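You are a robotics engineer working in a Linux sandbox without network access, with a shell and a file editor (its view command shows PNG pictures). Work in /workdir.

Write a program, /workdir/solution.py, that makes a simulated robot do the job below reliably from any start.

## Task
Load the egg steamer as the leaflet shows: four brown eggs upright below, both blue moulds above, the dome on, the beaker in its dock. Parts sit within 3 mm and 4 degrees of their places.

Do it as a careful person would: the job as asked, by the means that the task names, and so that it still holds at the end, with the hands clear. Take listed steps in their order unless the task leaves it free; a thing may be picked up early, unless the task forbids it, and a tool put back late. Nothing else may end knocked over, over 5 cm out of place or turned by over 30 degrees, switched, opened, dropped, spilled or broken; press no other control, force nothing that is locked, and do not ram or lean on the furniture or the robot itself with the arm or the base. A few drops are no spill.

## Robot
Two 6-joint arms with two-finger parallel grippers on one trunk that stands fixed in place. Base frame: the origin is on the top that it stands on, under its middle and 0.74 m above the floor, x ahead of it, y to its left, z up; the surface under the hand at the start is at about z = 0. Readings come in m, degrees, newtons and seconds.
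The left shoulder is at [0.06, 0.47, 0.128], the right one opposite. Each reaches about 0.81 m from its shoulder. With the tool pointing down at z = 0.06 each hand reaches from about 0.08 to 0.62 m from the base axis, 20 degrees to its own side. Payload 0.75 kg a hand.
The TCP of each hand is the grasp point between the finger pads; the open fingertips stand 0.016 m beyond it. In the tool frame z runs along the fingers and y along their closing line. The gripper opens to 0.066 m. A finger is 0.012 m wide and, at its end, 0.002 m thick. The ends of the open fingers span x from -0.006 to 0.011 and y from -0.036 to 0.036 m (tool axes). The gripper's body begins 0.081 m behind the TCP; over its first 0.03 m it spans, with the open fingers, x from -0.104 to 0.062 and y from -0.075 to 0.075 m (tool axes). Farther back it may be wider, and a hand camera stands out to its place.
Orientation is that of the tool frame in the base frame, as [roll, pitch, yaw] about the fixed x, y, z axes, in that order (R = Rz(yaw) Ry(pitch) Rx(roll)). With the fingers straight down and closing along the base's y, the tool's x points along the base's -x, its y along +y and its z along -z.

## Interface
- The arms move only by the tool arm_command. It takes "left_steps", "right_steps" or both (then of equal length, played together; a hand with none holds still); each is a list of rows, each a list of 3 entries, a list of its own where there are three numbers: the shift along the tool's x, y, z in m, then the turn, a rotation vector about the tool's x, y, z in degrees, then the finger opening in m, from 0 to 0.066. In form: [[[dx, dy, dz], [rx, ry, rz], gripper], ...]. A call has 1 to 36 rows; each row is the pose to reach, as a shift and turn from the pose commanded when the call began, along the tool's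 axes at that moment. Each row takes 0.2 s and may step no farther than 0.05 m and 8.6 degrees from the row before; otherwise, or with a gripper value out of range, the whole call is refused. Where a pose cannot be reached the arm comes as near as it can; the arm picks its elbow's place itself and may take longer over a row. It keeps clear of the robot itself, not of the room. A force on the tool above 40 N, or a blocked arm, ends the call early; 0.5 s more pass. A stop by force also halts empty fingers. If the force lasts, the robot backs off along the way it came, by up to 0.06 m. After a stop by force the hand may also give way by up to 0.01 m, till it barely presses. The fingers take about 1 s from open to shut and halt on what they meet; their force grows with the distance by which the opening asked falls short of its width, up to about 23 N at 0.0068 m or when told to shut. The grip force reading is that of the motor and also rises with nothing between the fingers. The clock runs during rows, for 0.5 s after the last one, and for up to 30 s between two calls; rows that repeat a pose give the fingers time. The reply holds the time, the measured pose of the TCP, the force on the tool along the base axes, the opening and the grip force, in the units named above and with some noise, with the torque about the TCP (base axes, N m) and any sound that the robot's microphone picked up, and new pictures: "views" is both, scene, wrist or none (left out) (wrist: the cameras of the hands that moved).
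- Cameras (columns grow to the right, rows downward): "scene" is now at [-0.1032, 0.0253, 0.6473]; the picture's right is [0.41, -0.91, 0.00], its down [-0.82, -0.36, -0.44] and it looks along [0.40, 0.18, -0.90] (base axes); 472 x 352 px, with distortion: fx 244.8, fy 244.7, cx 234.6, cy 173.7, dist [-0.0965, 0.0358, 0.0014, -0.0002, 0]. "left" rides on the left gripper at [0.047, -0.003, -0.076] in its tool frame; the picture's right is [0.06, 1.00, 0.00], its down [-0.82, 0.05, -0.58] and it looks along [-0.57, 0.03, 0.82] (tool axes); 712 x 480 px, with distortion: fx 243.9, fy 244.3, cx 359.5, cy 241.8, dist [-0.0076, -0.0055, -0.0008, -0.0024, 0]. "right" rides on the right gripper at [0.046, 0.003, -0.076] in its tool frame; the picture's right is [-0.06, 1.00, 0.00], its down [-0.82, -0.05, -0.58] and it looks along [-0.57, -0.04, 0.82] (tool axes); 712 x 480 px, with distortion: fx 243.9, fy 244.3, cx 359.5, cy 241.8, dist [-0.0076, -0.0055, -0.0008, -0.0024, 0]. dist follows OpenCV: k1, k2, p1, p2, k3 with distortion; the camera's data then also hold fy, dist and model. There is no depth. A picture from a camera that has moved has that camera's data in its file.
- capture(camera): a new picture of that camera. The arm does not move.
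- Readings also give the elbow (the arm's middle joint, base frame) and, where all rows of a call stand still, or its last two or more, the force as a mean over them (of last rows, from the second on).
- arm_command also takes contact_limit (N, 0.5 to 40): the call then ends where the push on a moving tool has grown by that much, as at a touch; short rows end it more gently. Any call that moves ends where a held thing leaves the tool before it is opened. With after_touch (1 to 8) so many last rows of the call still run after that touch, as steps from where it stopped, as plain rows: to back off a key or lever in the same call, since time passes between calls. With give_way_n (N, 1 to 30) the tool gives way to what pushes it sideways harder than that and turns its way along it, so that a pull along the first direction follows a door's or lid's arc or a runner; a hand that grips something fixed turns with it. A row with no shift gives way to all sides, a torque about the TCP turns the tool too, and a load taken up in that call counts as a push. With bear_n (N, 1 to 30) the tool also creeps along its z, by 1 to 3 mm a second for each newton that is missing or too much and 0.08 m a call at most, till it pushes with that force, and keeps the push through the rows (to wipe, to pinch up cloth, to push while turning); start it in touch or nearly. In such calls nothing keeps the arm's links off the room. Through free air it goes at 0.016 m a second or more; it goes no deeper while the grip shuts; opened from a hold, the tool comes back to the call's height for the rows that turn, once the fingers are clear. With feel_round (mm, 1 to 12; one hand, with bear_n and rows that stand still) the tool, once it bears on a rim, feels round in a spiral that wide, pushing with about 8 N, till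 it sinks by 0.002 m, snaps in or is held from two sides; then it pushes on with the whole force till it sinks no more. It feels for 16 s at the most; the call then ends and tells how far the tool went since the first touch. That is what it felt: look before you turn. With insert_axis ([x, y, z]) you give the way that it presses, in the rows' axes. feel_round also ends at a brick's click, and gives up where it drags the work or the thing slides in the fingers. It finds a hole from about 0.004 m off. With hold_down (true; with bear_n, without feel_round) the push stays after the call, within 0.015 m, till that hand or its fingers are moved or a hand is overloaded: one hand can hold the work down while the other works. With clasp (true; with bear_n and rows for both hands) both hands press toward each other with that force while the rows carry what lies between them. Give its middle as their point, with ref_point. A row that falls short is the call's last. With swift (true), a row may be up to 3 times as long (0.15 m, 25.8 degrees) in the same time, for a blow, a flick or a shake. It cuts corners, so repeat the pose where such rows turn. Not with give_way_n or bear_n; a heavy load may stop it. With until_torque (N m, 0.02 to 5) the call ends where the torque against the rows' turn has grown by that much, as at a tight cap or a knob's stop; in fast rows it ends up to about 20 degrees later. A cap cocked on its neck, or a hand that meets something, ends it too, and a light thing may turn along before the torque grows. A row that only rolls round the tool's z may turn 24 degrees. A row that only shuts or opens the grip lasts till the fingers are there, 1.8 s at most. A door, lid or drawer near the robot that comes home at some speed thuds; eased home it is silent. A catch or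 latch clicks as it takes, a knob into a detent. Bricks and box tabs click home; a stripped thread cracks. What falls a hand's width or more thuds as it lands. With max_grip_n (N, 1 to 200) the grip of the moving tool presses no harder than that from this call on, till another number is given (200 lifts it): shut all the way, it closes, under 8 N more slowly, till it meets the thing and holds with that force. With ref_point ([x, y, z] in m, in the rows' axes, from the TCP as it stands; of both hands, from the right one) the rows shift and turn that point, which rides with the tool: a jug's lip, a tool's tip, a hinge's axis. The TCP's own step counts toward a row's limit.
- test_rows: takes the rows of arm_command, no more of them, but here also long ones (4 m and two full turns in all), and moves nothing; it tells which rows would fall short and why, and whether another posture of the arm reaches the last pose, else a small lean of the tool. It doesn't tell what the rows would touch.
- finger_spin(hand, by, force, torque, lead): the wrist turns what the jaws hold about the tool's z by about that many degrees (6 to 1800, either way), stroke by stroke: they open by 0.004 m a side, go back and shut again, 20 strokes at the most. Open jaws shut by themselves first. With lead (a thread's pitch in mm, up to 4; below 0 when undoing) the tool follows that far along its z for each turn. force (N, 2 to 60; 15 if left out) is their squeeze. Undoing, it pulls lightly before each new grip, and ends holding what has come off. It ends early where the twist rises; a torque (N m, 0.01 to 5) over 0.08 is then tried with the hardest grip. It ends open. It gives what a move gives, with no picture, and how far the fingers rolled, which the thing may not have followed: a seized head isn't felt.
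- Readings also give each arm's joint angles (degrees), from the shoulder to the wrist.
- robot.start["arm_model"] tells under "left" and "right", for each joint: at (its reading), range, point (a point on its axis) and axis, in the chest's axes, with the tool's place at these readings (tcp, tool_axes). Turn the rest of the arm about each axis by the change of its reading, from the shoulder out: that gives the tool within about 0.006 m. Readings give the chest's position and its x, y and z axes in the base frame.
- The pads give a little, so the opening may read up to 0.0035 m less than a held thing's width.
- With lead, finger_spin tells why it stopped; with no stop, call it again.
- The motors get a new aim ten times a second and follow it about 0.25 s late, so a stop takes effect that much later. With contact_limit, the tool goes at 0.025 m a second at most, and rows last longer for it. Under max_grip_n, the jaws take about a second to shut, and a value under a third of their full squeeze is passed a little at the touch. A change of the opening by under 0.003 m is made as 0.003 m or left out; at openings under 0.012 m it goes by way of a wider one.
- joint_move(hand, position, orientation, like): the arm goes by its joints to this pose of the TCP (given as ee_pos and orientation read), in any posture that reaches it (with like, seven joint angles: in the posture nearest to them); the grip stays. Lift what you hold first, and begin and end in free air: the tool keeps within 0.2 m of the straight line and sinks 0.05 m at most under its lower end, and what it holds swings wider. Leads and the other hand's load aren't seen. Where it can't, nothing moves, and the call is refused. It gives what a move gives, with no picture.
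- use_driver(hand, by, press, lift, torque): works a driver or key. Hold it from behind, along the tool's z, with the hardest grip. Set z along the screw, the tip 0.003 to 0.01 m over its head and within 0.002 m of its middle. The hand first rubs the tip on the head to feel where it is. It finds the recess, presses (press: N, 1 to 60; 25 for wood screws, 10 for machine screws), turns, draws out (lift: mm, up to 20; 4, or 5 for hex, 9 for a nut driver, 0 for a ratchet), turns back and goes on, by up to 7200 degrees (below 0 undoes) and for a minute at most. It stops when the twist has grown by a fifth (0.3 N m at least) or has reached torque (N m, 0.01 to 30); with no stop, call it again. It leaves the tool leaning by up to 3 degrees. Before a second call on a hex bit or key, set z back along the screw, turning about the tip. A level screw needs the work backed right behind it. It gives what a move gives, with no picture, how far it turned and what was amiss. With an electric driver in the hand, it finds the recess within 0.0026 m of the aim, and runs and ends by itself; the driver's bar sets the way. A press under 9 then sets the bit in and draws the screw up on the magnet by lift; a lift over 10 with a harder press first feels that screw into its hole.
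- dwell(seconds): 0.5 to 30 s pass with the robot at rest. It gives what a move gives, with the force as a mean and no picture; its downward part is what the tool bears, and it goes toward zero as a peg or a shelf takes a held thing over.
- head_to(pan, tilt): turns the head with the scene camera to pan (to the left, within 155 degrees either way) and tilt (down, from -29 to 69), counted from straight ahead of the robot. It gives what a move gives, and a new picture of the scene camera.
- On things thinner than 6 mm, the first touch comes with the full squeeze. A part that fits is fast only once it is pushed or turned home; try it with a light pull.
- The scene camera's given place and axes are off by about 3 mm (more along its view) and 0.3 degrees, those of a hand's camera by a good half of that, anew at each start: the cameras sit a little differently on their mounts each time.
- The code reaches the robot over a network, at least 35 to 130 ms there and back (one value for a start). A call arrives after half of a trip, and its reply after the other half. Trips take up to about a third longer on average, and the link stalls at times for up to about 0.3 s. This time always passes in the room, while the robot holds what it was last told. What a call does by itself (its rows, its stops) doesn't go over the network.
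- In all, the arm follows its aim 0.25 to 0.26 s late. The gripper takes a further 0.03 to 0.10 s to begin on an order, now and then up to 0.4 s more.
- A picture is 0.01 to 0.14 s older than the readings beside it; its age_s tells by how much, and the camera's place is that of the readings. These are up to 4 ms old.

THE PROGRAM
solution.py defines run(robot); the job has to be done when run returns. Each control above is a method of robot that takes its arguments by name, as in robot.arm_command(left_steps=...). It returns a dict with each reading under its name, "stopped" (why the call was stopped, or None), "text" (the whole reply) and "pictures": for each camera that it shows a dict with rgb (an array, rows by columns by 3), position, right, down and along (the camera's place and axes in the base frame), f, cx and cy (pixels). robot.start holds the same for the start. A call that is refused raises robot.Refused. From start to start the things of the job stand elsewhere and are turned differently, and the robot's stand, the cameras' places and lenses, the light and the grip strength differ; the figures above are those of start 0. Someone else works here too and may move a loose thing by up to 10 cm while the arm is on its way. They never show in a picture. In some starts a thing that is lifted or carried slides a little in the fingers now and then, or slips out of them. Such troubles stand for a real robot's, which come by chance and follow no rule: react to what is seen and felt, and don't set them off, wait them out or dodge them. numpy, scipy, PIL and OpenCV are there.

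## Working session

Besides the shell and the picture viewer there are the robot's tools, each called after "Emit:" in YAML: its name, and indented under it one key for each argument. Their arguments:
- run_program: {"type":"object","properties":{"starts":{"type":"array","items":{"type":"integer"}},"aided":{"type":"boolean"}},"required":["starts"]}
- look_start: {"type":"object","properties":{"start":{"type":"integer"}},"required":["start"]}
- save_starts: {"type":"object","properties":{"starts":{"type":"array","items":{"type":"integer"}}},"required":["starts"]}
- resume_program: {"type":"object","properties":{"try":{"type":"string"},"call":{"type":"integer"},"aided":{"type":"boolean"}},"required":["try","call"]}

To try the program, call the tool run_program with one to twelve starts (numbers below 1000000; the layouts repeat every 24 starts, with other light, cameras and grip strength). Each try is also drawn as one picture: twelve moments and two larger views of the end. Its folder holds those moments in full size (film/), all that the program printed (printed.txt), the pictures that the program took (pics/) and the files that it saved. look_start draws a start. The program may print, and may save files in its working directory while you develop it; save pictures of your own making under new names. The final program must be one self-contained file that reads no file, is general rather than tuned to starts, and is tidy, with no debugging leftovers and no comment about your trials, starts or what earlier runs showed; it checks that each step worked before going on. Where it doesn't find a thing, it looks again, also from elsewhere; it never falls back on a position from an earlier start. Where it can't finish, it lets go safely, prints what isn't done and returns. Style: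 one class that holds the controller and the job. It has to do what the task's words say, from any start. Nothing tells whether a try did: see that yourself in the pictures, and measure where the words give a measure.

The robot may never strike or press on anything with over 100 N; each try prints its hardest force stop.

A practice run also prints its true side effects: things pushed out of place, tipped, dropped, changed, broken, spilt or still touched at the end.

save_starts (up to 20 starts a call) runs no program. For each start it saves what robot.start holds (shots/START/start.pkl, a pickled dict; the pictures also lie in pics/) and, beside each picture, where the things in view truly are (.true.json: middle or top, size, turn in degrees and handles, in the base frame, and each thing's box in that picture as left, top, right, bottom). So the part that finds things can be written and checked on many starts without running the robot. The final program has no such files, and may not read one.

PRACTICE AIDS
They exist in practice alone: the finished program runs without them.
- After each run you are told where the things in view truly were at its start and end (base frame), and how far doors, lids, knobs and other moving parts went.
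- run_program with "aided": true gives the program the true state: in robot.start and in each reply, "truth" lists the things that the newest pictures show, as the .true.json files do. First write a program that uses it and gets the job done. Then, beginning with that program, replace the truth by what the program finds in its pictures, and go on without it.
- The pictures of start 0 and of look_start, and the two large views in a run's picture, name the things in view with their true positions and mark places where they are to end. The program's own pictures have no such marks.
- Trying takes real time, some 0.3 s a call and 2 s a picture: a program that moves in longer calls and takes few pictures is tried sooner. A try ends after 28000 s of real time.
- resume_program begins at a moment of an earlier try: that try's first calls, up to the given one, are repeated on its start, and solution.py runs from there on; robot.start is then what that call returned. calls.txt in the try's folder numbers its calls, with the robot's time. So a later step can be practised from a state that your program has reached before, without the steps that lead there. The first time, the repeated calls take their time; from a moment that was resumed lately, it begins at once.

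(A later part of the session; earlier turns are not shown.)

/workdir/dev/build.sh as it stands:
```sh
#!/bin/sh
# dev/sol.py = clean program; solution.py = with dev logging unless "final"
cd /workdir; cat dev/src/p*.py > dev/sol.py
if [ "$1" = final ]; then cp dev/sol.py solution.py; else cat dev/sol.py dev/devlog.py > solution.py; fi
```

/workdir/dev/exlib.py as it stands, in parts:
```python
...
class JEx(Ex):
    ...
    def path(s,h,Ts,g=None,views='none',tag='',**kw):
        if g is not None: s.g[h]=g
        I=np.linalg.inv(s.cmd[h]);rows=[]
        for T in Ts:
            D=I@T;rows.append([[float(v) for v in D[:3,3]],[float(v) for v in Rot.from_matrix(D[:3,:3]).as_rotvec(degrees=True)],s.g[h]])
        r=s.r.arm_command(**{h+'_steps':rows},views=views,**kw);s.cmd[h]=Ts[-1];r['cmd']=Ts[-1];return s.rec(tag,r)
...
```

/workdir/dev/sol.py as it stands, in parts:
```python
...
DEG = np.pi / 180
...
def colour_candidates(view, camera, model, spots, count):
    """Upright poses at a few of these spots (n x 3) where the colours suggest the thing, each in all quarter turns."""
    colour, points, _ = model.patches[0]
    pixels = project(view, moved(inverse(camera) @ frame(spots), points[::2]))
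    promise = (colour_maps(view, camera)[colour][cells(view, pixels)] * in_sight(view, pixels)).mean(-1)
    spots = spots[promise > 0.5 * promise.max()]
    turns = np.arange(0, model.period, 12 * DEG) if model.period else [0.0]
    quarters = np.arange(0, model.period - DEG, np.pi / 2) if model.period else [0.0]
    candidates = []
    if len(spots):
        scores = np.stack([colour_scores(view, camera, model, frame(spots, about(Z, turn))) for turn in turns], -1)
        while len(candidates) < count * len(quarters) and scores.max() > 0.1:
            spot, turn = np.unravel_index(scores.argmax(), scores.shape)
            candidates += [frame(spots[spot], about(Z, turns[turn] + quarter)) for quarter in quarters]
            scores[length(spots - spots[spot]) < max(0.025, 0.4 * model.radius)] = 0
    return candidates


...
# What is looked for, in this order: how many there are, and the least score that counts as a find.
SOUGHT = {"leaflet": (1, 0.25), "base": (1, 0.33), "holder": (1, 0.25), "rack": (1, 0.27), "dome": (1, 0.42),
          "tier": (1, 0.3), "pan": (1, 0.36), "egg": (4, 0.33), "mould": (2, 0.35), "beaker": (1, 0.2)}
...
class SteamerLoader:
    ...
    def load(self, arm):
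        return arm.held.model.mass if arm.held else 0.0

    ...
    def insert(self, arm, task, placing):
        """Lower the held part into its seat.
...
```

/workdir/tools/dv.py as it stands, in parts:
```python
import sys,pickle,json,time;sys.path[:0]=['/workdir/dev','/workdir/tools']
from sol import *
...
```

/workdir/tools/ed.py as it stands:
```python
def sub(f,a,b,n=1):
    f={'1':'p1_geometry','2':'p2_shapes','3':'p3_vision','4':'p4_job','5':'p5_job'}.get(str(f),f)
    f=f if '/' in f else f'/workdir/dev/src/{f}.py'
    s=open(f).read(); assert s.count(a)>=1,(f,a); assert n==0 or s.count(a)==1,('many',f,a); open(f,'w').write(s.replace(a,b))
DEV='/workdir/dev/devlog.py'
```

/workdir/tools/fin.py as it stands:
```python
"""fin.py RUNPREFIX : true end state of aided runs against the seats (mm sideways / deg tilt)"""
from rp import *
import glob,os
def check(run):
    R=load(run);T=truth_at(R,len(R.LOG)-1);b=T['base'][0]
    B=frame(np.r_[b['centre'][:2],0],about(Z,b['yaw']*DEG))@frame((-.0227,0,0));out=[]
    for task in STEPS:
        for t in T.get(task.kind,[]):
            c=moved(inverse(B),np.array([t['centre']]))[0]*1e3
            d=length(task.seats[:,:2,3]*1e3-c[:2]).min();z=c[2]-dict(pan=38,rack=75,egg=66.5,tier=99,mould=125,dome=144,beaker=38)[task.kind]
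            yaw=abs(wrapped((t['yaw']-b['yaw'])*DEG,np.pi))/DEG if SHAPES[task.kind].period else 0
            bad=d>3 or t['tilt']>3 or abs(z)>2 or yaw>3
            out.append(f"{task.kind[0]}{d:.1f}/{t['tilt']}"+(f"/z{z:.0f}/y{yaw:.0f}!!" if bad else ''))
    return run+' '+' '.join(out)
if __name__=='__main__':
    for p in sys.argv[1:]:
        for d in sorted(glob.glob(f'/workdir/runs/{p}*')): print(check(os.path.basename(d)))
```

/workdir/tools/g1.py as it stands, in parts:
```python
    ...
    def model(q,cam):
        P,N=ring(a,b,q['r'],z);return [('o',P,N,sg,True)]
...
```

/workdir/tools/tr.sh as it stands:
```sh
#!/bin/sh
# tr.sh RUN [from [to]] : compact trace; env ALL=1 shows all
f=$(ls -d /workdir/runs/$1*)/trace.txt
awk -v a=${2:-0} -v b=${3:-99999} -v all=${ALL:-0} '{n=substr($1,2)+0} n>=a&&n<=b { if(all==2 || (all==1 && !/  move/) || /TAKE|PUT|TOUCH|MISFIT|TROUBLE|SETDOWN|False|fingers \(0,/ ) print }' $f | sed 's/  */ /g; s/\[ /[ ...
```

```bash
cd /workdir; cat > /tmp/e3.py <<'E'
import sys; sys.path.insert(0,'/workdir/tools')
from ed import *
sub(3,'each in all quarter turns."""','each in several turns."""')
sub(3,'quarters = np.arange(0, model.period - DEG, np.pi / 2) if model.period else [0.0]','eighths = np.arange(0, model.period - DEG, np.pi / 4) if model.period else [0.0]')
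sub(3,'count * len(quarters)','count * len(eighths)')
sub(3,'turns[turn] + quarter)) for quarter in quarters]','turns[turn] + eighth)) for eighth in eighths]')
sub(4,'"base": (1, 0.33)','"base": (1, 0.3)')
E
python /tmp/e3.py; dev/build.sh; grep -n "^DROP, STOP" solution.py; awk 'length($0)>120' dev/sol.py; python -c "import solution"
```

```text
2034:DROP, STOP = {}, None   # HOOKS
```

Emit:
run_program:
  starts: [82,77,49,86,88,92,96,97,98,99,66,76]
  aided: true

```text
start 82: the program ran to its end; ended at 580 s after 351 calls; force stops 0; side effects: none; picture: runs/044_start82/film.png
truly, at the start (base frame, m): egg steamer base middle [0.368, 0.238, 0.031], turned -96.0 degrees; water pan middle [0.265, 0.435, 0.01], turned -90.0 degrees; egg rack middle [0.42, 0.44, 0.025], turned -90.0 degrees; brown egg middle [0.221, 0.262, 0.028], turned -22.0 degrees; brown egg middle [0.115, 0.207, 0.028], turned 154.0 degrees; brown egg middle [0.231, 0.011, 0.031], turned -90.0 degrees; brown egg middle [0.299, 0.011, 0.031], turned -90.0 degrees; upper tier middle [0.415, 0.024, 0.045], turned -98.0 degrees; blue egg bite mould middle [0.135, 0.126, 0.015], turned 63.0 degrees; blue egg bite mould middle [0.112, -0.021, 0.015], turned -37.0 degrees; steamer dome middle [0.299, 0.615, 0.034], turned 43.0 degrees; water beaker middle [0.16, 0.382, 0.03], turned 92.0 degrees; waffle iron base middle [0.382, -0.49, 0.045], turned -90.0 degrees; leaflet middle [0.619, -0.46, 0.133], turned -90.0 degrees; upper waffle plate middle [0.44, -0.305, 0.023], turned -90.0 degrees; clamp knob middle [0.21, -0.4, 0.011], turned -90.0 degrees
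truly, at the end (base frame, m): egg steamer base middle [0.368, 0.237, 0.031], turned -96.0 degrees; water pan middle [0.371, 0.261, 0.038], turned -96.0 degrees; egg rack middle [0.37, 0.261, 0.075], turned -96.0 degrees; brown egg middle [0.344, 0.298, 0.066], turned -9.0 degrees; brown egg middle [0.396, 0.224, 0.066], turned -166.0 degrees; brown egg middle [0.336, 0.23, 0.066], turned -53.0 degrees; upper tier middle [0.371, 0.259, 0.099], turned -96.0 degrees; blue egg bite mould middle [0.367, 0.224, 0.125], turned 79.0 degrees; blue egg bite mould middle [0.375, 0.295, 0.127], turned -79.0 degrees; steamer dome middle [0.371, 0.259, 0.144], turned 84.0 degrees; water beaker middle [0.361, 0.158, 0.038], turned 65.0 degrees; clamp knob middle [0.21, -0.4, 0.011], turned -90.0 degrees; waffle iron base middle [0.382, -0.49, 0.045], turned -90.0 degrees; pin cap middle [0.205, -0.34, 0.009], turned -90.0 degrees; drip tray middle [0.267, -0.64, 0.01], turned -90.0 degrees; lower waffle plate middle [0.305, -0.305, 0.006], turned -90.0 degrees
Trouble: the rack isn't where it was
Trouble: the dome doesn't go in
Trouble: the mould isn't where it was
The steamer is loaded.
cpu 92.514395207 calls 352 pictures 142

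start 77: the program ran to its end; ended at 447 s after 282 calls; force stops 0; side effects: none; picture: runs/044_start77/film.png
truly, at the start (base frame, m): egg steamer base middle [0.349, 0.238, 0.031], turned -88.0 degrees; water pan middle [0.254, 0.446, 0.01], turned 72.0 degrees; egg rack middle [0.419, 0.447, 0.025], turned -90.0 degrees; brown egg middle [0.223, 0.183, 0.028], turned -158.0 degrees; brown egg middle [0.149, -0.049, 0.028], turned -29.0 degrees; brown egg middle [0.231, 0.011, 0.031], turned -90.0 degrees; brown egg middle [0.299, 0.011, 0.031], turned -90.0 degrees; upper tier middle [0.546, 0.046, 0.045], turned -84.0 degrees; blue egg bite mould middle [0.103, 0.261, 0.015], turned 178.0 degrees; blue egg bite mould middle [0.213, 0.264, 0.015], turned -14.0 degrees; steamer dome middle [0.295, 0.61, 0.034], turned 4.0 degrees; water beaker middle [0.151, 0.072, 0.03], turned 164.0 degrees; waffle iron base middle [0.382, -0.49, 0.045], turned -90.0 degrees; leaflet middle [0.619, -0.46, 0.133], turned -90.0 degrees; upper waffle plate middle [0.44, -0.305, 0.023], turned -90.0 degrees; lower waffle plate middle [0.305, -0.305, 0.006], turned -90.0 degrees
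truly, at the end (base frame, m): egg steamer base middle [0.349, 0.238, 0.031], turned -88.0 degrees; water pan middle [0.348, 0.26, 0.038], turned 93.0 degrees; egg rack middle [0.347, 0.261, 0.075], turned -88.0 degrees; brown egg middle [0.316, 0.294, 0.067], turned -160.0 degrees; brown egg middle [0.378, 0.228, 0.067], turned 9.0 degrees; brown egg middle [0.318, 0.226, 0.067], turned -6.0 degrees; upper tier middle [0.348, 0.261, 0.099], turned -88.0 degrees; blue egg bite mould middle [0.349, 0.225, 0.125], turned -156.0 degrees; blue egg bite mould middle [0.347, 0.297, 0.125], turned -29.0 degrees; steamer dome middle [0.349, 0.26, 0.144], turned -88.0 degrees; water beaker middle [0.352, 0.158, 0.038], turned 159.0 degrees; clamp knob middle [0.21, -0.4, 0.011], turned -90.0 degrees; waffle iron base middle [0.382, -0.49, 0.045], turned -90.0 degrees; pin cap middle [0.205, -0.34, 0.009], turned -90.0 degrees; drip tray middle [0.267, -0.64, 0.01], turned -90.0 degrees; lower waffle plate middle [0.305, -0.305, 0.006], turned -90.0 degrees
The steamer is loaded.
cpu 72.22496995 calls 283 pictures 111

start 49: the program ran to its end; ended at 437 s after 286 calls; force stops 0; side effects: none; picture: runs/044_start49/film.png
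truly, at the start (base frame, m): egg steamer base middle [0.383, 0.24, 0.031], turned -81.0 degrees; water pan middle [0.242, 0.437, 0.01], turned -90.0 degrees; egg rack middle [0.428, 0.455, 0.025], turned -89.0 degrees; brown egg middle [0.162, 0.128, 0.028], turned -5.0 degrees; brown egg middle [0.284, 0.037, 0.031], turned -96.0 degrees; brown egg middle [0.209, -0.024, 0.031], turned -96.0 degrees; brown egg middle [0.106, 0.195, 0.028], turned -160.0 degrees; upper tier middle [0.428, 0.01, 0.045], turned -87.0 degrees; blue egg bite mould middle [0.223, 0.304, 0.015], turned 164.0 degrees; blue egg bite mould middle [0.11, 0.315, 0.015], turned 89.0 degrees; steamer dome middle [0.241, 0.602, 0.034], turned 6.0 degrees; water beaker middle [0.255, 0.171, 0.03], turned 167.0 degrees; wooden egg holder middle [0.247, 0.007, 0.01], turned -96.0 degrees; waffle iron top middle [0.344, -0.14, 0.012], turned -90.0 degrees; lamp cap middle [0.205, -0.28, 0.008], turned -90.0 degrees; leaflet middle [0.612, 0.283, 0.133], turned -91.0 degrees
truly, at the end (base frame, m): egg steamer base middle [0.383, 0.24, 0.031], turned -81.0 degrees; water pan middle [0.38, 0.262, 0.038], turned -81.0 degrees; egg rack middle [0.38, 0.262, 0.075], turned -81.0 degrees; brown egg middle [0.415, 0.232, 0.067], turned 36.0 degrees; brown egg middle [0.356, 0.223, 0.067], turned -1.0 degrees; brown egg middle [0.346, 0.291, 0.066], turned -123.0 degrees; upper tier middle [0.38, 0.262, 0.099], turned -81.0 degrees; blue egg bite mould middle [0.374, 0.297, 0.125], turned 166.0 degrees; blue egg bite mould middle [0.385, 0.226, 0.125], turned 120.0 degrees; steamer dome middle [0.38, 0.262, 0.144], turned -82.0 degrees; water beaker middle [0.396, 0.16, 0.038], turned 146.0 degrees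; clamp knob middle [0.21, -0.4, 0.011], turned -90.0 degrees; waffle iron base middle [0.382, -0.49, 0.045], turned -90.0 degrees; pin cap middle [0.205, -0.34, 0.009], turned -90.0 degrees; lower waffle plate middle [0.305, -0.305, 0.006], turned -90.0 degrees; drip tray middle [0.267, -0.64, 0.01], turned -90.0 degrees
The steamer is loaded.
cpu 74.11345689599999 calls 287 pictures 114

start 86: the program ran to its end; ended at 577 s after 341 calls; force stops 0; side effects: none; picture: runs/044_start86/film.png
truly, at the start (base frame, m): egg steamer base middle [0.379, 0.23, 0.031], turned -93.0 degrees; water pan middle [0.259, 0.434, 0.01], turned -103.0 degrees; egg rack middle [0.416, 0.444, 0.025], turned -88.0 degrees; brown egg middle [0.128, 0.307, 0.028], turned -29.0 degrees; brown egg middle [0.165, 0.126, 0.028], turned 6.0 degrees; brown egg middle [0.259, 0.252, 0.028], turned 95.0 degrees; brown egg middle [0.079, 0.106, 0.028], turned 23.0 degrees; upper tier middle [0.409, 0.03, 0.045], turned -92.0 degrees; blue egg bite mould middle [0.23, 0.315, 0.015], turned -90.0 degrees; blue egg bite mould middle [0.194, -0.1, 0.015], turned 8.0 degrees; steamer dome middle [0.295, 0.623, 0.034], turned 89.0 degrees; water beaker middle [0.235, 0.163, 0.03], turned -97.0 degrees; waffle iron base middle [0.382, -0.49, 0.045], turned -90.0 degrees; leaflet middle [0.619, -0.46, 0.133], turned -90.0 degrees; upper waffle plate middle [0.44, -0.305, 0.023], turned -90.0 degrees; lower waffle plate middle [0.305, -0.305, 0.006], turned -90.0 degrees
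truly, at the end (base frame, m): egg steamer base middle [0.379, 0.23, 0.031], turned -93.0 degrees; water pan middle [0.381, 0.252, 0.038], turned -92.0 degrees; egg rack middle [0.381, 0.253, 0.075], turned -93.0 degrees; brown egg middle [0.409, 0.218, 0.067], turned 8.0 degrees; brown egg middle [0.349, 0.22, 0.066], turned 108.0 degrees; brown egg middle [0.352, 0.288, 0.067], turned 77.0 degrees; upper tier middle [0.38, 0.252, 0.099], turned -93.0 degrees; blue egg bite mould middle [0.381, 0.287, 0.125], turned -94.0 degrees; blue egg bite mould middle [0.378, 0.217, 0.125], turned 17.0 degrees; steamer dome middle [0.38, 0.252, 0.144], turned 87.0 degrees; water beaker middle [0.375, 0.15, 0.038], turned -115.0 degrees; clamp knob middle [0.21, -0.4, 0.011], turned -90.0 degrees; waffle iron base middle [0.382, -0.49, 0.045], turned -90.0 degrees; pin cap middle [0.205, -0.34, 0.009], turned -90.0 degrees; drip tray middle [0.267, -0.64, 0.01], turned -90.0 degrees; lower waffle plate middle [0.305, -0.305, 0.006], turned -90.0 degrees
Trouble: the egg can't be taken as planned
The steamer is loaded.
cpu 97.263762768 calls 342 pictures 133

start 88: the program ran to its end; ended at 457 s after 288 calls; force stops 0; side effects: none; picture: runs/044_start88/film.png
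truly, at the start (base frame, m): egg steamer base middle [0.37, 0.138, 0.031], turned -92.0 degrees; water pan middle [0.243, 0.401, 0.01], turned 119.0 degrees; egg rack middle [0.417, 0.334, 0.025], turned -91.0 degrees; brown egg middle [0.066, -0.096, 0.028], turned -96.0 degrees; brown egg middle [0.224, 0.072, 0.028], turned -14.0 degrees; brown egg middle [0.165, -0.087, 0.028], turned 115.0 degrees; brown egg middle [0.312, -0.088, 0.031], turned -87.0 degrees; upper tier middle [0.424, -0.076, 0.045], turned -89.0 degrees; blue egg bite mould middle [0.143, 0.189, 0.015], turned 2.0 degrees; blue egg bite mould middle [0.244, 0.174, 0.015], turned -78.0 degrees; steamer dome middle [0.452, 0.51, 0.034], turned -77.0 degrees; water beaker middle [0.126, 0.028, 0.03], turned -175.0 degrees; wooden egg holder middle [0.277, -0.055, 0.01], turned -87.0 degrees; waffle iron top middle [0.344, -0.24, 0.012], turned -90.0 degrees; leaflet middle [0.612, 0.157, 0.133], turned -89.0 degrees; lower waffle plate middle [0.305, -0.405, 0.006], turned -90.0 degrees
truly, at the end (base frame, m): egg steamer base middle [0.37, 0.138, 0.031], turned -92.0 degrees; egg rack middle [0.372, 0.161, 0.075], turned -92.0 degrees; brown egg middle [0.341, 0.128, 0.067], turned 30.0 degrees; brown egg middle [0.343, 0.196, 0.066], turned 20.0 degrees; upper tier middle [0.372, 0.159, 0.099], turned -92.0 degrees; blue egg bite mould middle [0.37, 0.124, 0.125], turned 22.0 degrees; blue egg bite mould middle [0.373, 0.195, 0.125], turned -103.0 degrees; steamer dome middle [0.372, 0.159, 0.144], turned -92.0 degrees; water beaker middle [0.367, 0.057, 0.038], turned 169.0 degrees; clamp knob middle [0.21, -0.5, 0.011], turned -90.0 degrees; pin cap middle [0.205, -0.44, 0.009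], turned -90.0 degrees; lower waffle plate middle [0.305, -0.405, 0.006], turned -90.0 degrees; lamp cap middle [0.205, -0.38, 0.008], turned -90.0 degrees; waffle iron base middle [0.382, -0.59, 0.045], turned -90.0 degrees; upper waffle plate middle [0.44, -0.405, 0.023], turned -90.0 degrees; waffle iron top middle [0.344, -0.24, 0.012], turned -90.0 degrees
The steamer is loaded.
cpu 75.124832524 calls 289 pictures 115

start 92: the program ran to its end; ended at 485 s after 313 calls; force stops 0; side effects: none; picture: runs/044_start92/film.png
truly, at the start (base frame, m): egg steamer base middle [0.349, 0.243, 0.031], turned -83.0 degrees; water pan middle [0.24, 0.452, 0.01], turned -82.0 degrees; egg rack middle [0.424, 0.459, 0.025], turned -87.0 degrees; brown egg middle [0.232, 0.058, 0.031], turned -79.0 degrees; brown egg middle [0.051, 0.188, 0.028], turned -51.0 degrees; brown egg middle [0.092, 0.053, 0.028], turned 73.0 degrees; brown egg middle [0.312, 0.004, 0.031], turned -79.0 degrees; upper tier middle [0.438, 0.014, 0.045], turned -87.0 degrees; blue egg bite mould middle [0.15, 0.223, 0.015], turned -82.0 degrees; blue egg bite mould middle [0.118, 0.324, 0.015], turned -50.0 degrees; steamer dome middle [0.268, 0.619, 0.034], turned 8.0 degrees; water beaker middle [0.169, 0.155, 0.03], turned 16.0 degrees; waffle iron base middle [0.382, -0.49, 0.045], turned -90.0 degrees; leaflet middle [0.619, -0.46, 0.133], turned -90.0 degrees; upper waffle plate middle [0.44, -0.305, 0.023], turned -90.0 degrees; lower waffle plate middle [0.305, -0.305, 0.006], turned -90.0 degrees
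truly, at the end (base frame, m): egg steamer base middle [0.349, 0.243, 0.031], turned -83.0 degrees; water pan middle [0.346, 0.266, 0.038], turned -83.0 degrees; egg rack middle [0.347, 0.265, 0.075], turned -83.0 degrees; brown egg middle [0.313, 0.295, 0.067], turned -43.0 degrees; brown egg middle [0.381, 0.235, 0.067], turned -3.0 degrees; brown egg middle [0.322, 0.227, 0.067], turned 177.0 degrees; upper tier middle [0.347, 0.265, 0.099], turned -83.0 degrees; blue egg bite mould middle [0.351, 0.229, 0.125], turned -52.0 degrees; blue egg bite mould middle [0.343, 0.3, 0.125], turned -28.0 degrees; steamer dome middle [0.348, 0.264, 0.144], turned -83.0 degrees; water beaker middle [0.359, 0.164, 0.038], turned 20.0 degrees; clamp knob middle [0.21, -0.4, 0.011], turned -90.0 degrees; waffle iron base middle [0.382, -0.49, 0.045], turned -90.0 degrees; pin cap middle [0.205, -0.34, 0.009], turned -90.0 degrees; drip tray middle [0.267, -0.64, 0.01], turned -90.0 degrees; lower waffle plate middle [0.305, -0.305, 0.006], turned -90.0 degrees
Trouble: the left arm was stopped: stopped in row 15 (left hand): the held thing left the tool; the commanded pose is now the measured one
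The steamer is loaded.
cpu 84.551173983 calls 314 pictures 120

start 96: the program ran to its end; ended at 780 s after 466 calls; force stops 0; side effects: none; picture: runs/044_start96/film.png
truly, at the start (base frame, m): egg steamer base middle [0.367, 0.244, 0.031], turned -92.0 degrees; water pan middle [0.265, 0.435, 0.01], turned -90.0 degrees; egg rack middle [0.506, 0.58, 0.025], turned -165.0 degrees; brown egg middle [0.096, 0.021, 0.028], turned 125.0 degrees; brown egg middle [0.107, 0.098, 0.028], turned -41.0 degrees; brown egg middle [0.153, -0.089, 0.028], turned 26.0 degrees; brown egg middle [0.299, 0.011, 0.031], turned -90.0 degrees; upper tier middle [0.419, 0.047, 0.045], turned -86.0 degrees; blue egg bite mould middle [0.24, 0.165, 0.015], turned 22.0 degrees; blue egg bite mould middle [0.167, 0.287, 0.015], turned -49.0 degrees; steamer dome middle [0.266, 0.608, 0.034], turned 87.0 degrees; water beaker middle [0.128, 0.204, 0.03], turned 128.0 degrees; waffle iron base middle [0.382, -0.49, 0.045], turned -90.0 degrees; leaflet middle [0.619, -0.46, 0.133], turned -90.0 degrees; upper waffle plate middle [0.44, -0.305, 0.023], turned -90.0 degrees; lower waffle plate middle [0.305, -0.305, 0.006], turned -90.0 degrees
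truly, at the end (base frame, m): egg steamer base middle [0.367, 0.244, 0.031], turned -92.0 degrees; water pan middle [0.368, 0.267, 0.038], turned -92.0 degrees; egg rack middle [0.366, 0.267, 0.075], turned 88.0 degrees; brown egg middle [0.338, 0.302, 0.066], turned 20.0 degrees; brown egg middle [0.395, 0.232, 0.066], turned 88.0 degrees; brown egg middle [0.335, 0.234, 0.067], turned 159.0 degrees; upper tier middle [0.367, 0.266, 0.099], turned -92.0 degrees; blue egg bite mould middle [0.368, 0.303, 0.125], turned 64.0 degrees; blue egg bite mould middle [0.365, 0.231, 0.125], turned -41.0 degrees; steamer dome middle [0.367, 0.266, 0.144], turned 88.0 degrees; water beaker middle [0.364, 0.163, 0.038], turned 123.0 degrees; clamp knob middle [0.21, -0.4, 0.011], turned -90.0 degrees; waffle iron base middle [0.382, -0.49, 0.045], turned -90.0 degrees; pin cap middle [0.205, -0.34, 0.009], turned -90.0 degrees; drip tray middle [0.267, -0.64, 0.01], turned -90.0 degrees; lower waffle plate middle [0.305, -0.305, 0.006], turned -90.0 degrees
Trouble: the left arm was stopped: stopped in row 4 (left hand): the held thing left the tool; the commanded pose is now the measured one
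Trouble: the egg doesn't sit well
Trouble: the egg doesn't sit well
Trouble: the egg isn't where it was
The steamer is loaded.
cpu 146.22516689199998 calls 467 pictures 181

start 97: the program ran to its end; ended at 459 s after 288 calls; force stops 0; side effects: none; picture: runs/044_start97/film.png
truly, at the start (base frame, m): egg steamer base middle [0.383, 0.24, 0.031], turned -81.0 degrees; water pan middle [0.242, 0.437, 0.01], turned -90.0 degrees; egg rack middle [0.428, 0.455, 0.025], turned -89.0 degrees; brown egg middle [0.162, 0.128, 0.028], turned -5.0 degrees; brown egg middle [0.284, 0.037, 0.031], turned -96.0 degrees; brown egg middle [0.209, -0.024, 0.031], turned -96.0 degrees; brown egg middle [0.106, 0.195, 0.028], turned -160.0 degrees; upper tier middle [0.428, 0.01, 0.045], turned -87.0 degrees; blue egg bite mould middle [0.223, 0.304, 0.015], turned 164.0 degrees; blue egg bite mould middle [0.11, 0.315, 0.015], turned 89.0 degrees; steamer dome middle [0.241, 0.602, 0.034], turned 6.0 degrees; water beaker middle [0.255, 0.171, 0.03], turned 167.0 degrees; waffle iron base middle [0.382, -0.49, 0.045], turned -90.0 degrees; leaflet middle [0.619, -0.46, 0.133], turned -90.0 degrees; upper waffle plate middle [0.44, -0.305, 0.023], turned -90.0 degrees; lower waffle plate middle [0.305, -0.305, 0.006], turned -90.0 degrees
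truly, at the end (base frame, m): egg steamer base middle [0.383, 0.24, 0.031], turned -81.0 degrees; water pan middle [0.381, 0.261, 0.038], turned -81.0 degrees; egg rack middle [0.38, 0.263, 0.075], turned -81.0 degrees; brown egg middle [0.346, 0.292, 0.067], turned 43.0 degrees; brown egg middle [0.356, 0.224, 0.067], turned 175.0 degrees; brown egg middle [0.415, 0.234, 0.067], turned -120.0 degrees; upper tier middle [0.38, 0.263, 0.099], turned -81.0 degrees; blue egg bite mould middle [0.374, 0.298, 0.125], turned 169.0 degrees; blue egg bite mould middle [0.385, 0.228, 0.125], turned 115.0 degrees; steamer dome middle [0.381, 0.263, 0.144], turned -81.0 degrees; water beaker middle [0.396, 0.16, 0.038], turned 147.0 degrees; clamp knob middle [0.21, -0.4, 0.011], turned -90.0 degrees; waffle iron base middle [0.382, -0.49, 0.045], turned -90.0 degrees; pin cap middle [0.205, -0.34, 0.009], turned -90.0 degrees; lower waffle plate middle [0.305, -0.305, 0.006], turned -90.0 degrees; drip tray middle [0.267, -0.64, 0.01], turned -90.0 degrees
Trouble: the left arm was stopped: stopped in row 14 (left hand): the held thing left the tool; the commanded pose is now the measured one
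The steamer is loaded.
cpu 81.77400331 calls 289 pictures 116

start 98: the program ran to its end; ended at 1094 s after 485 calls; force stops 0; side effects: none; picture: runs/044_start98/film.png
truly, at the start (base frame, m): egg steamer base middle [0.386, 0.137, 0.031], turned -91.0 degrees; water pan middle [0.273, 0.353, 0.01], turned -3.0 degrees; egg rack middle [0.427, 0.36, 0.025], turned -91.0 degrees; brown egg middle [0.1, 0.067, 0.028], turned -97.0 degrees; brown egg middle [0.134, -0.088, 0.028], turned 177.0 degrees; brown egg middle [0.135, -0.161, 0.028], turned -17.0 degrees; brown egg middle [0.299, -0.089, 0.031], turned -90.0 degrees; upper tier middle [0.411, -0.072, 0.045], turned -89.0 degrees; blue egg bite mould middle [0.25, 0.198, 0.015], turned 119.0 degrees; blue egg bite mould middle [0.095, 0.153, 0.015], turned -98.0 degrees; steamer dome middle [0.388, 0.519, 0.034], turned 0.0 degrees; water beaker middle [0.166, 0.09, 0.03], turned 120.0 degrees; wooden egg holder middle [0.265, -0.055, 0.01], turned -90.0 degrees; waffle iron top middle [0.344, -0.24, 0.012], turned -90.0 degrees; leaflet middle [0.616, 0.143, 0.133], turned -91.0 degrees; lamp cap middle [0.205, -0.38, 0.008], turned -90.0 degrees
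truly, at the end (base frame, m): egg steamer base middle [0.386, 0.137, 0.031], turned -91.0 degrees; water pan middle [0.385, 0.158, 0.038], turned -91.0 degrees; egg rack middle [0.387, 0.16, 0.075], turned -91.0 degrees; brown egg middle [0.416, 0.126, 0.067], turned -127.0 degrees; brown egg middle [0.357, 0.195, 0.067], turned -145.0 degrees; brown egg middle [0.417, 0.194, 0.066], turned 66.0 degrees; brown egg middle [0.355, 0.127, 0.067], turned -60.0 degrees; upper tier middle [0.476, 0.125, 0.079], turned -110.0 degrees; blue egg bite mould middle [0.25, 0.198, 0.015], turned 119.0 degrees; blue egg bite mould middle [0.095, 0.153, 0.015], turned -98.0 degrees; steamer dome middle [0.388, 0.519, 0.034], turned 0.0 degrees; water beaker middle [0.166, 0.09, 0.03], turned 120.0 degrees; clamp knob middle [0.21, -0.5, 0.011], turned -90.0 degrees; pin cap middle [0.205, -0.44, 0.009], turned -90.0 degrees; lamp cap middle [0.205, -0.38, 0.008], turned -90.0 degrees; lower waffle plate middle [0.305, -0.405, 0.006], turned -90.0 degrees
Trouble: the left arm was stopped: stopped in row 14 (left hand): the held thing left the tool; the commanded pose is now the measured one
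Trouble: no tier is found
Trouble: no tier is found
Trouble: no tier is found
Trouble: no tier is found
Trouble: the tier isn't where it was
Trouble: no tier is found
Trouble: the tier isn't where it was
Trouble: the tier isn't where it was
Trouble: no tier is found
Trouble: no tier is found
Trouble: no tier is found
Trouble: no tier is found
Trouble: no tier is found
Trouble: no tier is found
Trouble: the tier isn't where it was
Trouble: no tier is found
Trouble: no tier is found
Not done: tier, mould, dome, beaker.
cpu 374.629720989 calls 486 pictures 227

start 99: the program ran to its end; ended at 474 s after 297 calls; force stops 0; side effects: none; picture: runs/044_start99/film.png
truly, at the start (base frame, m): egg steamer base middle [0.39, 0.128, 0.031], turned -94.0 degrees; water pan middle [0.253, 0.327, 0.01], turned -91.0 degrees; egg rack middle [0.413, 0.327, 0.025], turned -97.0 degrees; brown egg middle [0.159, 0.103, 0.028], turned -129.0 degrees; brown egg middle [0.125, -0.093, 0.028], turned -163.0 degrees; brown egg middle [0.106, -0.008, 0.028], turned 42.0 degrees; brown egg middle [0.212, -0.177, 0.028], turned 129.0 degrees; upper tier middle [0.415, -0.08, 0.045], turned -87.0 degrees; blue egg bite mould middle [0.219, 0.209, 0.015], turned -5.0 degrees; blue egg bite mould middle [0.233, 0.111, 0.015], turned -96.0 degrees; steamer dome middle [0.426, 0.514, 0.034], turned -19.0 degrees; water beaker middle [0.132, 0.292, 0.03], turned 96.0 degrees; wooden egg holder middle [0.265, -0.055, 0.01], turned -90.0 degrees; waffle iron top middle [0.344, -0.24, 0.012], turned -90.0 degrees; leaflet middle [0.612, 0.106, 0.133], turned -90.0 degrees; lamp cap middle [0.205, -0.38, 0.008], turned -90.0 degrees
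truly, at the end (base frame, m): egg steamer base middle [0.389, 0.128, 0.031], turned -94.0 degrees; egg rack middle [0.39, 0.151, 0.075], turned -94.0 degrees; brown egg middle [0.362, 0.187, 0.066], turned -94.0 degrees; brown egg middle [0.357, 0.119, 0.066], turned -94.0 degrees; brown egg middle [0.422, 0.183, 0.066], turned 109.0 degrees; upper tier middle [0.391, 0.15, 0.099], turned -94.0 degrees; blue egg bite mould middle [0.388, 0.115, 0.125], turned -1.0 degrees; blue egg bite mould middle [0.393, 0.186, 0.125], turned -103.0 degrees; steamer dome middle [0.391, 0.149, 0.144], turned -94.0 degrees; water beaker middle [0.384, 0.048, 0.038], turned 47.0 degrees; clamp knob middle [0.21, -0.5, 0.011], turned -90.0 degrees; pin cap middle [0.205, -0.44, 0.009], turned -90.0 degrees; lower waffle plate middle [0.305, -0.405, 0.006], turned -90.0 degrees; lamp cap middle [0.205, -0.38, 0.008], turned -90.0 degrees; waffle iron base middle [0.382, -0.59, 0.045], turned -90.0 degrees; upper waffle plate middle [0.44, -0.405, 0.023], turned -90.0 degrees
The steamer is loaded.
cpu 84.203661774 calls 298 pictures 117

start 66: the program ran to its end; ended at 531 s after 319 calls; force stops 0; side effects: none; picture: runs/044_start66/film.png
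truly, at the start (base frame, m): egg steamer base middle [0.402, 0.297, 0.031], turned -85.0 degrees; water pan middle [0.272, 0.495, 0.01], turned 10.0 degrees; egg rack middle [0.451, 0.659, 0.025], turned -78.0 degrees; brown egg middle [0.226, 0.116, 0.031], turned -73.0 degrees; brown egg middle [0.116, 0.117, 0.028], turned -15.0 degrees; brown egg middle [0.151, 0.289, 0.028], turned 69.0 degrees; brown egg middle [0.311, 0.07, 0.031], turned -73.0 degrees; upper tier middle [0.43, 0.08, 0.045], turned -90.0 degrees; blue egg bite mould middle [0.252, 0.373, 0.015], turned -91.0 degrees; blue egg bite mould middle [0.243, 0.286, 0.015], turned 148.0 degrees; steamer dome middle [0.235, 0.674, 0.034], turned -20.0 degrees; water beaker middle [0.276, 0.209, 0.03], turned -98.0 degrees; waffle iron base middle [0.382, -0.44, 0.045], turned -90.0 degrees; overflow ring middle [0.42, -0.615, 0.005], turned -90.0 degrees; leaflet middle [0.619, -0.41, 0.133], turned -90.0 degrees; drip tray middle [0.267, -0.59, 0.01], turned -90.0 degrees
truly, at the end (base frame, m): egg steamer base middle [0.402, 0.297, 0.031], turned -85.0 degrees; water pan middle [0.401, 0.32, 0.038], turned -85.0 degrees; egg rack middle [0.4, 0.32, 0.075], turned -85.0 degrees; brown egg middle [0.367, 0.351, 0.067], turned 39.0 degrees; brown egg middle [0.432, 0.289, 0.067], turned 101.0 degrees; brown egg middle [0.373, 0.284, 0.067], turned -57.0 degrees; upper tier middle [0.4, 0.32, 0.099], turned -85.0 degrees; blue egg bite mould middle [0.396, 0.356, 0.125], turned -109.0 degrees; blue egg bite mould middle [0.403, 0.285, 0.125], turned 144.0 degrees; steamer dome middle [0.401, 0.32, 0.144], turned -86.0 degrees; water beaker middle [0.409, 0.217, 0.038], turned -116.0 degrees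; clamp knob middle [0.21, -0.35, 0.011], turned -90.0 degrees; waffle iron base middle [0.382, -0.44, 0.045], turned -90.0 degrees; drip tray middle [0.267, -0.59, 0.01], turned -90.0 degrees; pin cap middle [0.205, -0.29, 0.009], turned -90.0 degrees; hinge pin middle [0.257, -0.685, 0.008], turned -90.0 degrees
Trouble: the left arm was stopped: stopped in row 4 (left hand): the held thing left the tool; the commanded pose is now the measured one
Trouble: the egg isn't where it was
Trouble: the egg isn't where it was
The steamer is loaded.
cpu 116.14183965999999 calls 320 pictures 125

start 76: the program ran to its end; ended at 480 s after 309 calls; force stops 0; side effects: none; picture: runs/044_start76/film.png
truly, at the start (base frame, m): egg steamer base middle [0.371, 0.125, 0.031], turned -89.0 degrees; water pan middle [0.11, 0.278, 0.01], turned 151.0 degrees; egg rack middle [0.418, 0.312, 0.025], turned -179.0 degrees; brown egg middle [0.116, 0.151, 0.028], turned -32.0 degrees; brown egg middle [0.122, 0.06, 0.028], turned -37.0 degrees; brown egg middle [0.25, 0.263, 0.028], turned 13.0 degrees; brown egg middle [0.309, -0.091, 0.031], turned -86.0 degrees; upper tier middle [0.43, -0.07, 0.045], turned -90.0 degrees; blue egg bite mould middle [0.247, 0.347, 0.015], turned 84.0 degrees; blue egg bite mould middle [0.198, 0.121, 0.015], turned -69.0 degrees; steamer dome middle [0.279, 0.513, 0.034], turned -99.0 degrees; water beaker middle [0.143, -0.103, 0.03], turned 2.0 degrees; wooden egg holder middle [0.273, -0.06, 0.01], turned -86.0 degrees; waffle iron top middle [0.344, -0.24, 0.012], turned -90.0 degrees; leaflet middle [0.606, 0.183, 0.133], turned -90.0 degrees; lower waffle plate middle [0.305, -0.405, 0.006], turned -90.0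 degrees
truly, at the end (base frame, m): egg steamer base middle [0.371, 0.125, 0.031], turned -89.0 degrees; egg rack middle [0.372, 0.148, 0.075], turned 91.0 degrees; brown egg middle [0.402, 0.115, 0.066], turned 1.0 degrees; brown egg middle [0.341, 0.182, 0.067], turned 13.0 degrees; brown egg middle [0.342, 0.114, 0.067], turned -37.0 degrees; upper tier middle [0.372, 0.148, 0.099], turned -90.0 degrees; blue egg bite mould middle [0.371, 0.113, 0.125], turned 55.0 degrees; blue egg bite mould middle [0.372, 0.185, 0.125], turned -53.0 degrees; steamer dome middle [0.373, 0.147, 0.144], turned -90.0 degrees; water beaker middle [0.372, 0.046, 0.038], turned 7.0 degrees; clamp knob middle [0.21, -0.5, 0.011], turned -90.0 degrees; pin cap middle [0.205, -0.44, 0.009], turned -90.0 degrees; lower waffle plate middle [0.305, -0.405, 0.006], turned -90.0 degrees; lamp cap middle [0.205, -0.38, 0.008], turned -90.0 degrees; waffle iron base middle [0.382, -0.59, 0.045], turned -90.0 degrees; upper waffle plate middle [0.44, -0.405, 0.023], turned -90.0 degrees
The steamer is loaded.
cpu 79.77379121 calls 310 pictures 119
```

```bash
cd /workdir; python tools/fin.py 044 2>&1 | cut -c1-230; grep -n "PUT left dome\|PUT left mould\|PUT right mould\|TROUBLE" runs/044_start82/trace.txt | cut -c1-150
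```

```text
044_start49 p0.7/0 r0.7/0 e1.5/0 e1.6/1 e1.4/1 e1.4/0 t0.7/0 m0.9/0 m1.0/0 d0.7/0 b0.4/0
044_start66 p1.1/0 r0.4/0 e0.9/2 e1.1/1 e0.9/2 e0.2/2 t0.4/0 m1.0/0 m1.3/0 d1.1/0 b0.6/0
044_start76 p1.4/0 r1.4/0 e1.3/0 e1.3/0 e1.1/1 e1.1/0 t1.4/0 m2.4/0 m1.3/0 d2.5/0 b1.9/0
044_start77 p0.7/0 r1.2/0 e1.1/1 e1.5/0 e1.0/2 e1.4/1 t0.4/0 m0.3/0 m0.5/0 d1.0/0 b0.9/0
044_start82 p1.6/0 r1.5/0 e1.5/0 e1.1/0 e1.5/1 e1.5/1 t0.9/0 m0.5/0 m0.9/8/z2/y0!! d0.9/0 b2.1/0
044_start86 p1.1/0 r0.9/0 e0.1/1 e0.2/1 e0.6/1 e1.1/0 t0.7/0 m1.9/0 m0.4/0 d0.7/0 b0.8/0
044_start88 p1.7/0 r1.2/0 e1.1/0 e1.0/0 e1.5/0 e1.4/0 t2.1/0 m1.9/0 m0.8/0 d2.1/0 b0.2/0
044_start92 p0.5/0 r0.9/0 e0.9/1 e1.8/1 e1.5/0 e1.0/2 t0.9/0 m0.9/0 m1.7/0 d2.3/0 b1.3/0
044_start96 p0.4/0 r1.8/0 e1.6/1 e1.6/0 e1.0/0 e1.0/1 t1.0/0 m1.1/0 m1.6/0 d1.0/0 b0.2/0
044_start97 p2.1/0 r0.8/0 e0.8/0 e1.7/0 e0.9/4/z0/y0!! e1.3/1 t0.8/0 m1.1/0 m0.2/0 d1.7/0 b0.4/0
044_start98 p2.2/0 r0.7/0 e0.8/1 e0.8/1 e1.1/8/z0/y0!! e0.8/1 t96.1/45/z-20/y19!! m137.0/0/z-110/y0!! m292.2/0/z-110/y0!! d359.3/0/z-110/y89!! b221.2/0/z-8/y0!!
044_start99 p0.5/0 r0.7/0 e1.1/0 e0.4/2 e1.3/0 e1.0/0 t0.8/0 m0.6/0 m0.3/0 d1.7/0 b1.0/0
70:[37 t75] TROUBLE the rack isn't where it was
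339:[196 t326] PUT left mould 0 0.0 0 effort 0.02 joints [-39.1   8.   96.6   0.6  76.2  19.5]
372:[218 t362] PUT left mould 1 0.0 0 effort 0.06 joints [-30.5   2.6 104.    2.8  75.3  33.7]
408:[240 t399] PUT left dome 0 0.0 0 effort 0.17 joints [-29.8  -1.2 102.4  -8.1  73.1  53.1]
442:[259 t429] TROUBLE the dome doesn't go in
471:[276 t459] TROUBLE the mould isn't where it was
497:[288 t477] PUT left mould 1 0.0 0 effort 0.86 joints [-47.9   9.6 102.7  34.   85.9  54.2]
533:[312 t513] PUT left dome 0 0.0 0 effort 0.17 joints [-34.2   2.8  97.1  -0.2  80.2 -58.4]
```

View /workdir/runs/044_start98/film.png

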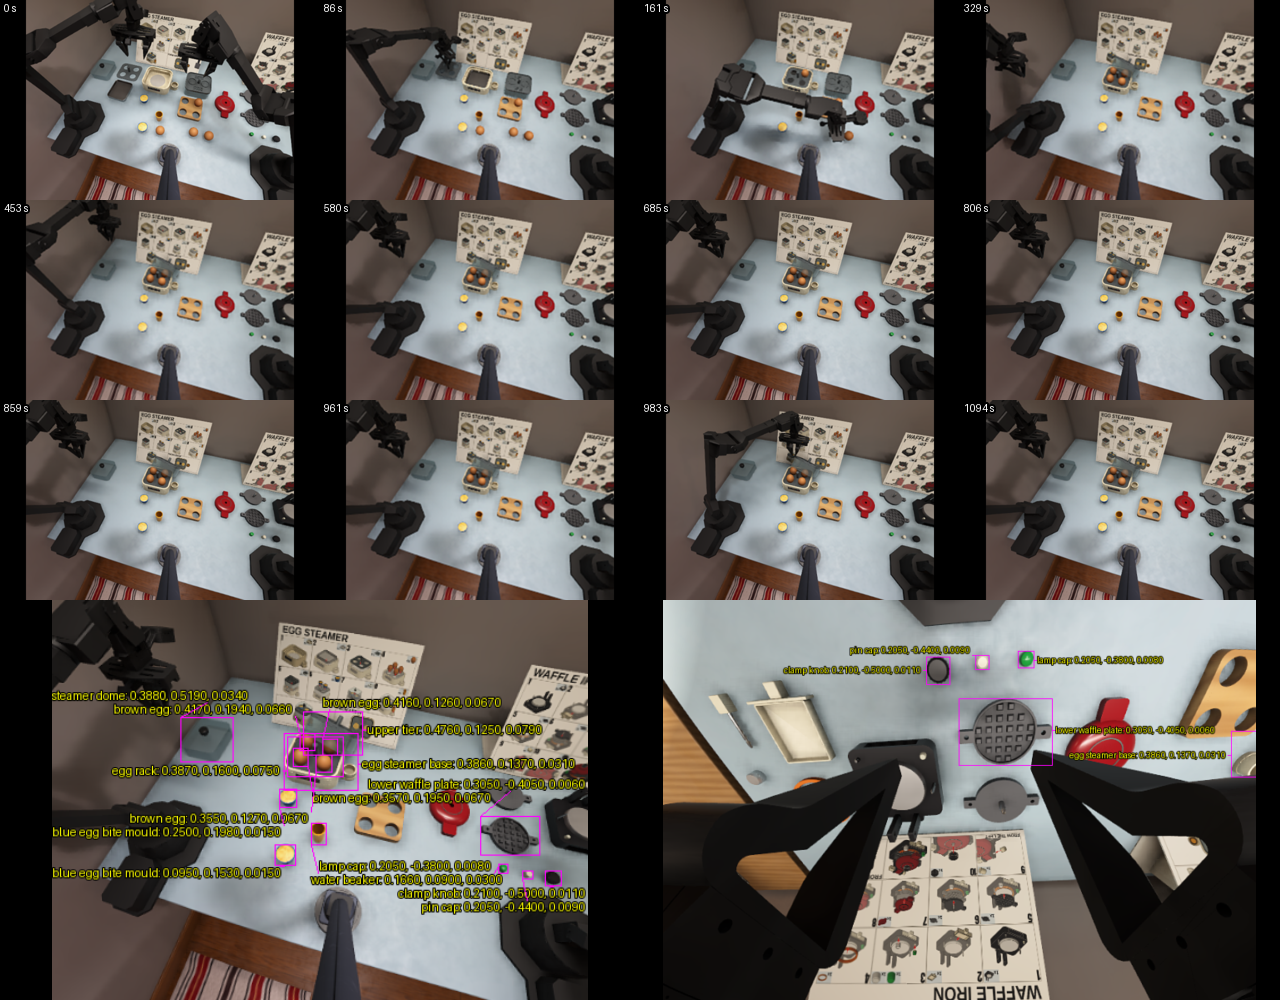

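```bash
cd /workdir; cat > /tmp/s48.py <<'E'
import sys; sys.path.insert(0,'/workdir/tools')
from rp import *
np.set_printoptions(precision=1,suppress=True,linewidth=200)
R=load(sys.argv[1]);word=sys.argv[2];a,b=int(sys.argv[3]),int(sys.argv[4]);last=None
for i,(n,kw,r) in list(enumerate(R.LOG))[a:b]:
    ts=[t for t in r.get('truth') or [] if word in t['name'] and t['centre'][2]>float(sys.argv[5])]
    s=' | '.join(f"{np.round(np.array(t['centre'])*1e3).astype(int)} tilt {t['tilt']}" for t in sorted(ts,key=lambda t:t['centre'][1]))
    if s and s!=last: print(i,n,s);last=s
E
python /tmp/s48.py 044_start82 mould 190 352 0.1; ALL=2 C=190 tools/tr.sh 044_start82 232 250
```

```text
197 arm_command [418 225 161] tilt 1
199 arm_command [367 224 145] tilt 1
200 capture [367 225 146] tilt 1
201 arm_command [367 225 133] tilt 1
202 arm_command [367 225 127] tilt 1
203 arm_command [368 225 125] tilt 0
219 arm_command [368 225 125] tilt 0 | [425 247 161] tilt 3
221 arm_command [368 225 125] tilt 0 | [375 297 146] tilt 3
223 arm_command [368 225 125] tilt 0 | [375 296 134] tilt 2
224 arm_command [368 225 125] tilt 0 | [375 296 129] tilt 2
225 arm_command [368 225 125] tilt 0 | [375 296 125] tilt 0
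243 arm_command [368 224 125] tilt 0 | [374 305 133] tilt 51
245 arm_command [368 224 125] tilt 0 | [375 305 133] tilt 56
246 arm_command [368 224 125] tilt 0 | [373 301 132] tilt 63
247 arm_command [368 224 125] tilt 0 | [373 302 133] tilt 67
248 arm_command [368 224 125] tilt 0 | [373 301 132] tilt 65
250 arm_command [368 224 125] tilt 0 | [373 300 132] tilt 62
252 arm_command [368 224 125] tilt 0 | [373 301 132] tilt 63
254 arm_command [368 224 126] tilt 1 | [373 300 133] tilt 62
256 arm_command [368 224 125] tilt 0 | [373 301 132] tilt 63
286 arm_command [368 224 125] tilt 0 | [374 301 132] tilt 64
287 arm_command [368 224 125] tilt 0 | [374 301 162] tilt 64
288 capture [368 224 125] tilt 0 | [374 301 163] tilt 64
289 arm_command [424 195 161] tilt 4 | [368 224 125] tilt 0
291 arm_command [368 224 125] tilt 0 | [375 295 144] tilt 4
293 arm_command [368 224 125] tilt 0 | [376 294 134] tilt 5
294 arm_command [368 224 125] tilt 0 | [375 295 128] tilt 6
295 arm_command [368 224 125] tilt 0 | [376 295 127] tilt 9
297 arm_command [368 224 125] tilt 0 | [375 295 127] tilt 8
318 arm_command [368 224 126] tilt 1 | [376 295 128] tilt 8
319 arm_command [367 224 125] tilt 0 | [375 295 127] tilt 8
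[232 t391] move l [342.1 567.8 111.] miss [-0.3 0.9 -0.2] [0. -0.1 0.2] F [0.6, 0.4, 3.0]
[233 t391] VOTE dome 42 -> 42 [62. -1.] False
[233 t391] see l dome True n156 m0.79 s6 [0. 0.1 -0.2 -0. 0.4 0.9] | true [299. 615. 34.] tilt 0 est-true [-6.7 3. -0.5]
[234 t394] move l [291.6 617. 105.9] miss [0.3 0.1 -1.7] [-0.1 -0. -0.1] F [1.2, 0.6, 1.7]
[235 t394] see l dome True n174 m0.67 s2 [-0.5 -0.1 0.1 0.2 0.2 0.3] | true [299. 615. 34.] tilt 0 est-true [-6.7 2.9 -0.5]
[235 t394] TAKE left dome [292.3 617.9 -0.] joints [28.9 -11.8 136.6 6.5 46.6 -32.7] lean 10
[236 t396] move l [291.7 616.9 65.9] miss [-0.1 -0.2 0.1] [0. -0.1 -0.1] F [0.5, 0.7, 3.3]
[237 t396] see l dome True n145 m0.75 s1 [-0.4 0. 0.3 0.3 0.2 0.1] | true [299. 615. 34.] tilt 0 est-true [-6.7 2.8 -0.5]
[238 t398] fingers (0, 200) gap 0.0266 30.1
[239 t399] move l [291.2 616.7 95.1] miss [0.1 -0.6 -0.4] [-0.3 0.1 0.2] F [1.0, -0.3, -4.9]
[240 t399] see l dome* True n114 m0.80 s1 [0.5 0. 0.2 0.2 -0. 0.1] | true [299. 615. 63.] tilt 0 est-true [-6.8 2.7 0.1]
[240 t399] PUT left dome 0 0.0 0 effort 0.17 joints [-29.8 -1.2 102.4 -8.1 73.1 53.1]
[241 t406] move l [206.3 214.1 211.2] miss [-0.1 0.4 -1.3] [-0. 0.3 0.4] F [-1.6, 4.0, -3.3]
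[242 t406] see l tier True n156 m0.76 s2 [-0.9 -1.2 0.8 -0.3 -0. -0.] | true [371. 260. 99.] tilt 0 est-true [-4.9 2.3 -0.9]
[243 t411] move l [366.2 264.1 196.3] miss [0.7 0.7 0.4] [0.2 -0. -0.1] F [0.6, 1.0, 3.6]
[244 t411] see l tier None | true [371. 260. 99.] tilt 0 est-true [-4.9 2.3 -0.9]
[244 t411] see l dome* True n113 m0.75 s13 n114 m0.75 s1 [-0. 0.2 0.3 0.1 0.6 2.9] | true [373. 260. 166.] tilt 1 est-true [-5.2 2. -0.7]
[245 t413] move l [367.9 262.9 191.1] miss [0.3 0.4 -0.6] [-0.1 -0.1 -0.1] F [-4.4, 2.9, -3.0]
[246 t417] move l [368.5 262.1 177.] miss [-1.6 -1.6 3.3] [0. -0.1 -0.2] F [2.4, -1.9, 4.5]
[247 t418] move l [365.4 265.9 177.] miss [-0.3 -2.2 3.8] [-0.4 -0.5 -0.4] F [5.3, -3.1, 3.6]
[247 t418] LEAD True | true [371. 260. 150.] tilt 5 est-true [-5.6 0.8 -0.3]
[248 t420] move l [366.3 264.8 175.3] miss [0.1 -1.9 4.9] [-0.6 -0.8 -0.4] F [-1.0, -0.1, 10.2]
[248 t420] TOUCH 8.6
[249 t420] see l tier None | true [371. 260. 99.] tilt 0 est-true [-4.9 2.3 -0.9]
[249 t420] see l dome* True n115 m0.56 s15 n114 m0.74 s0 [-4.8 -1.5 0.3 -1.5 5.2 0.1] | true [372. 259. 149.] tilt 5 est-true [-4.8 2.2 0.]
[249 t420] MISFIT dome* [1.3 6.1 4.7 0.2] [-1.8 0.7 6.2 -0.5 4.7] | true [372. 259. 149.] tilt 5 est-true [-4.8 2.2 0.]
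[250 t422] move l [367.2 258.7 179.] miss [-0.9 1.7 1.2] [0.1 -0.1 0.1] F [-8.9, 5.5, 1.4]
```

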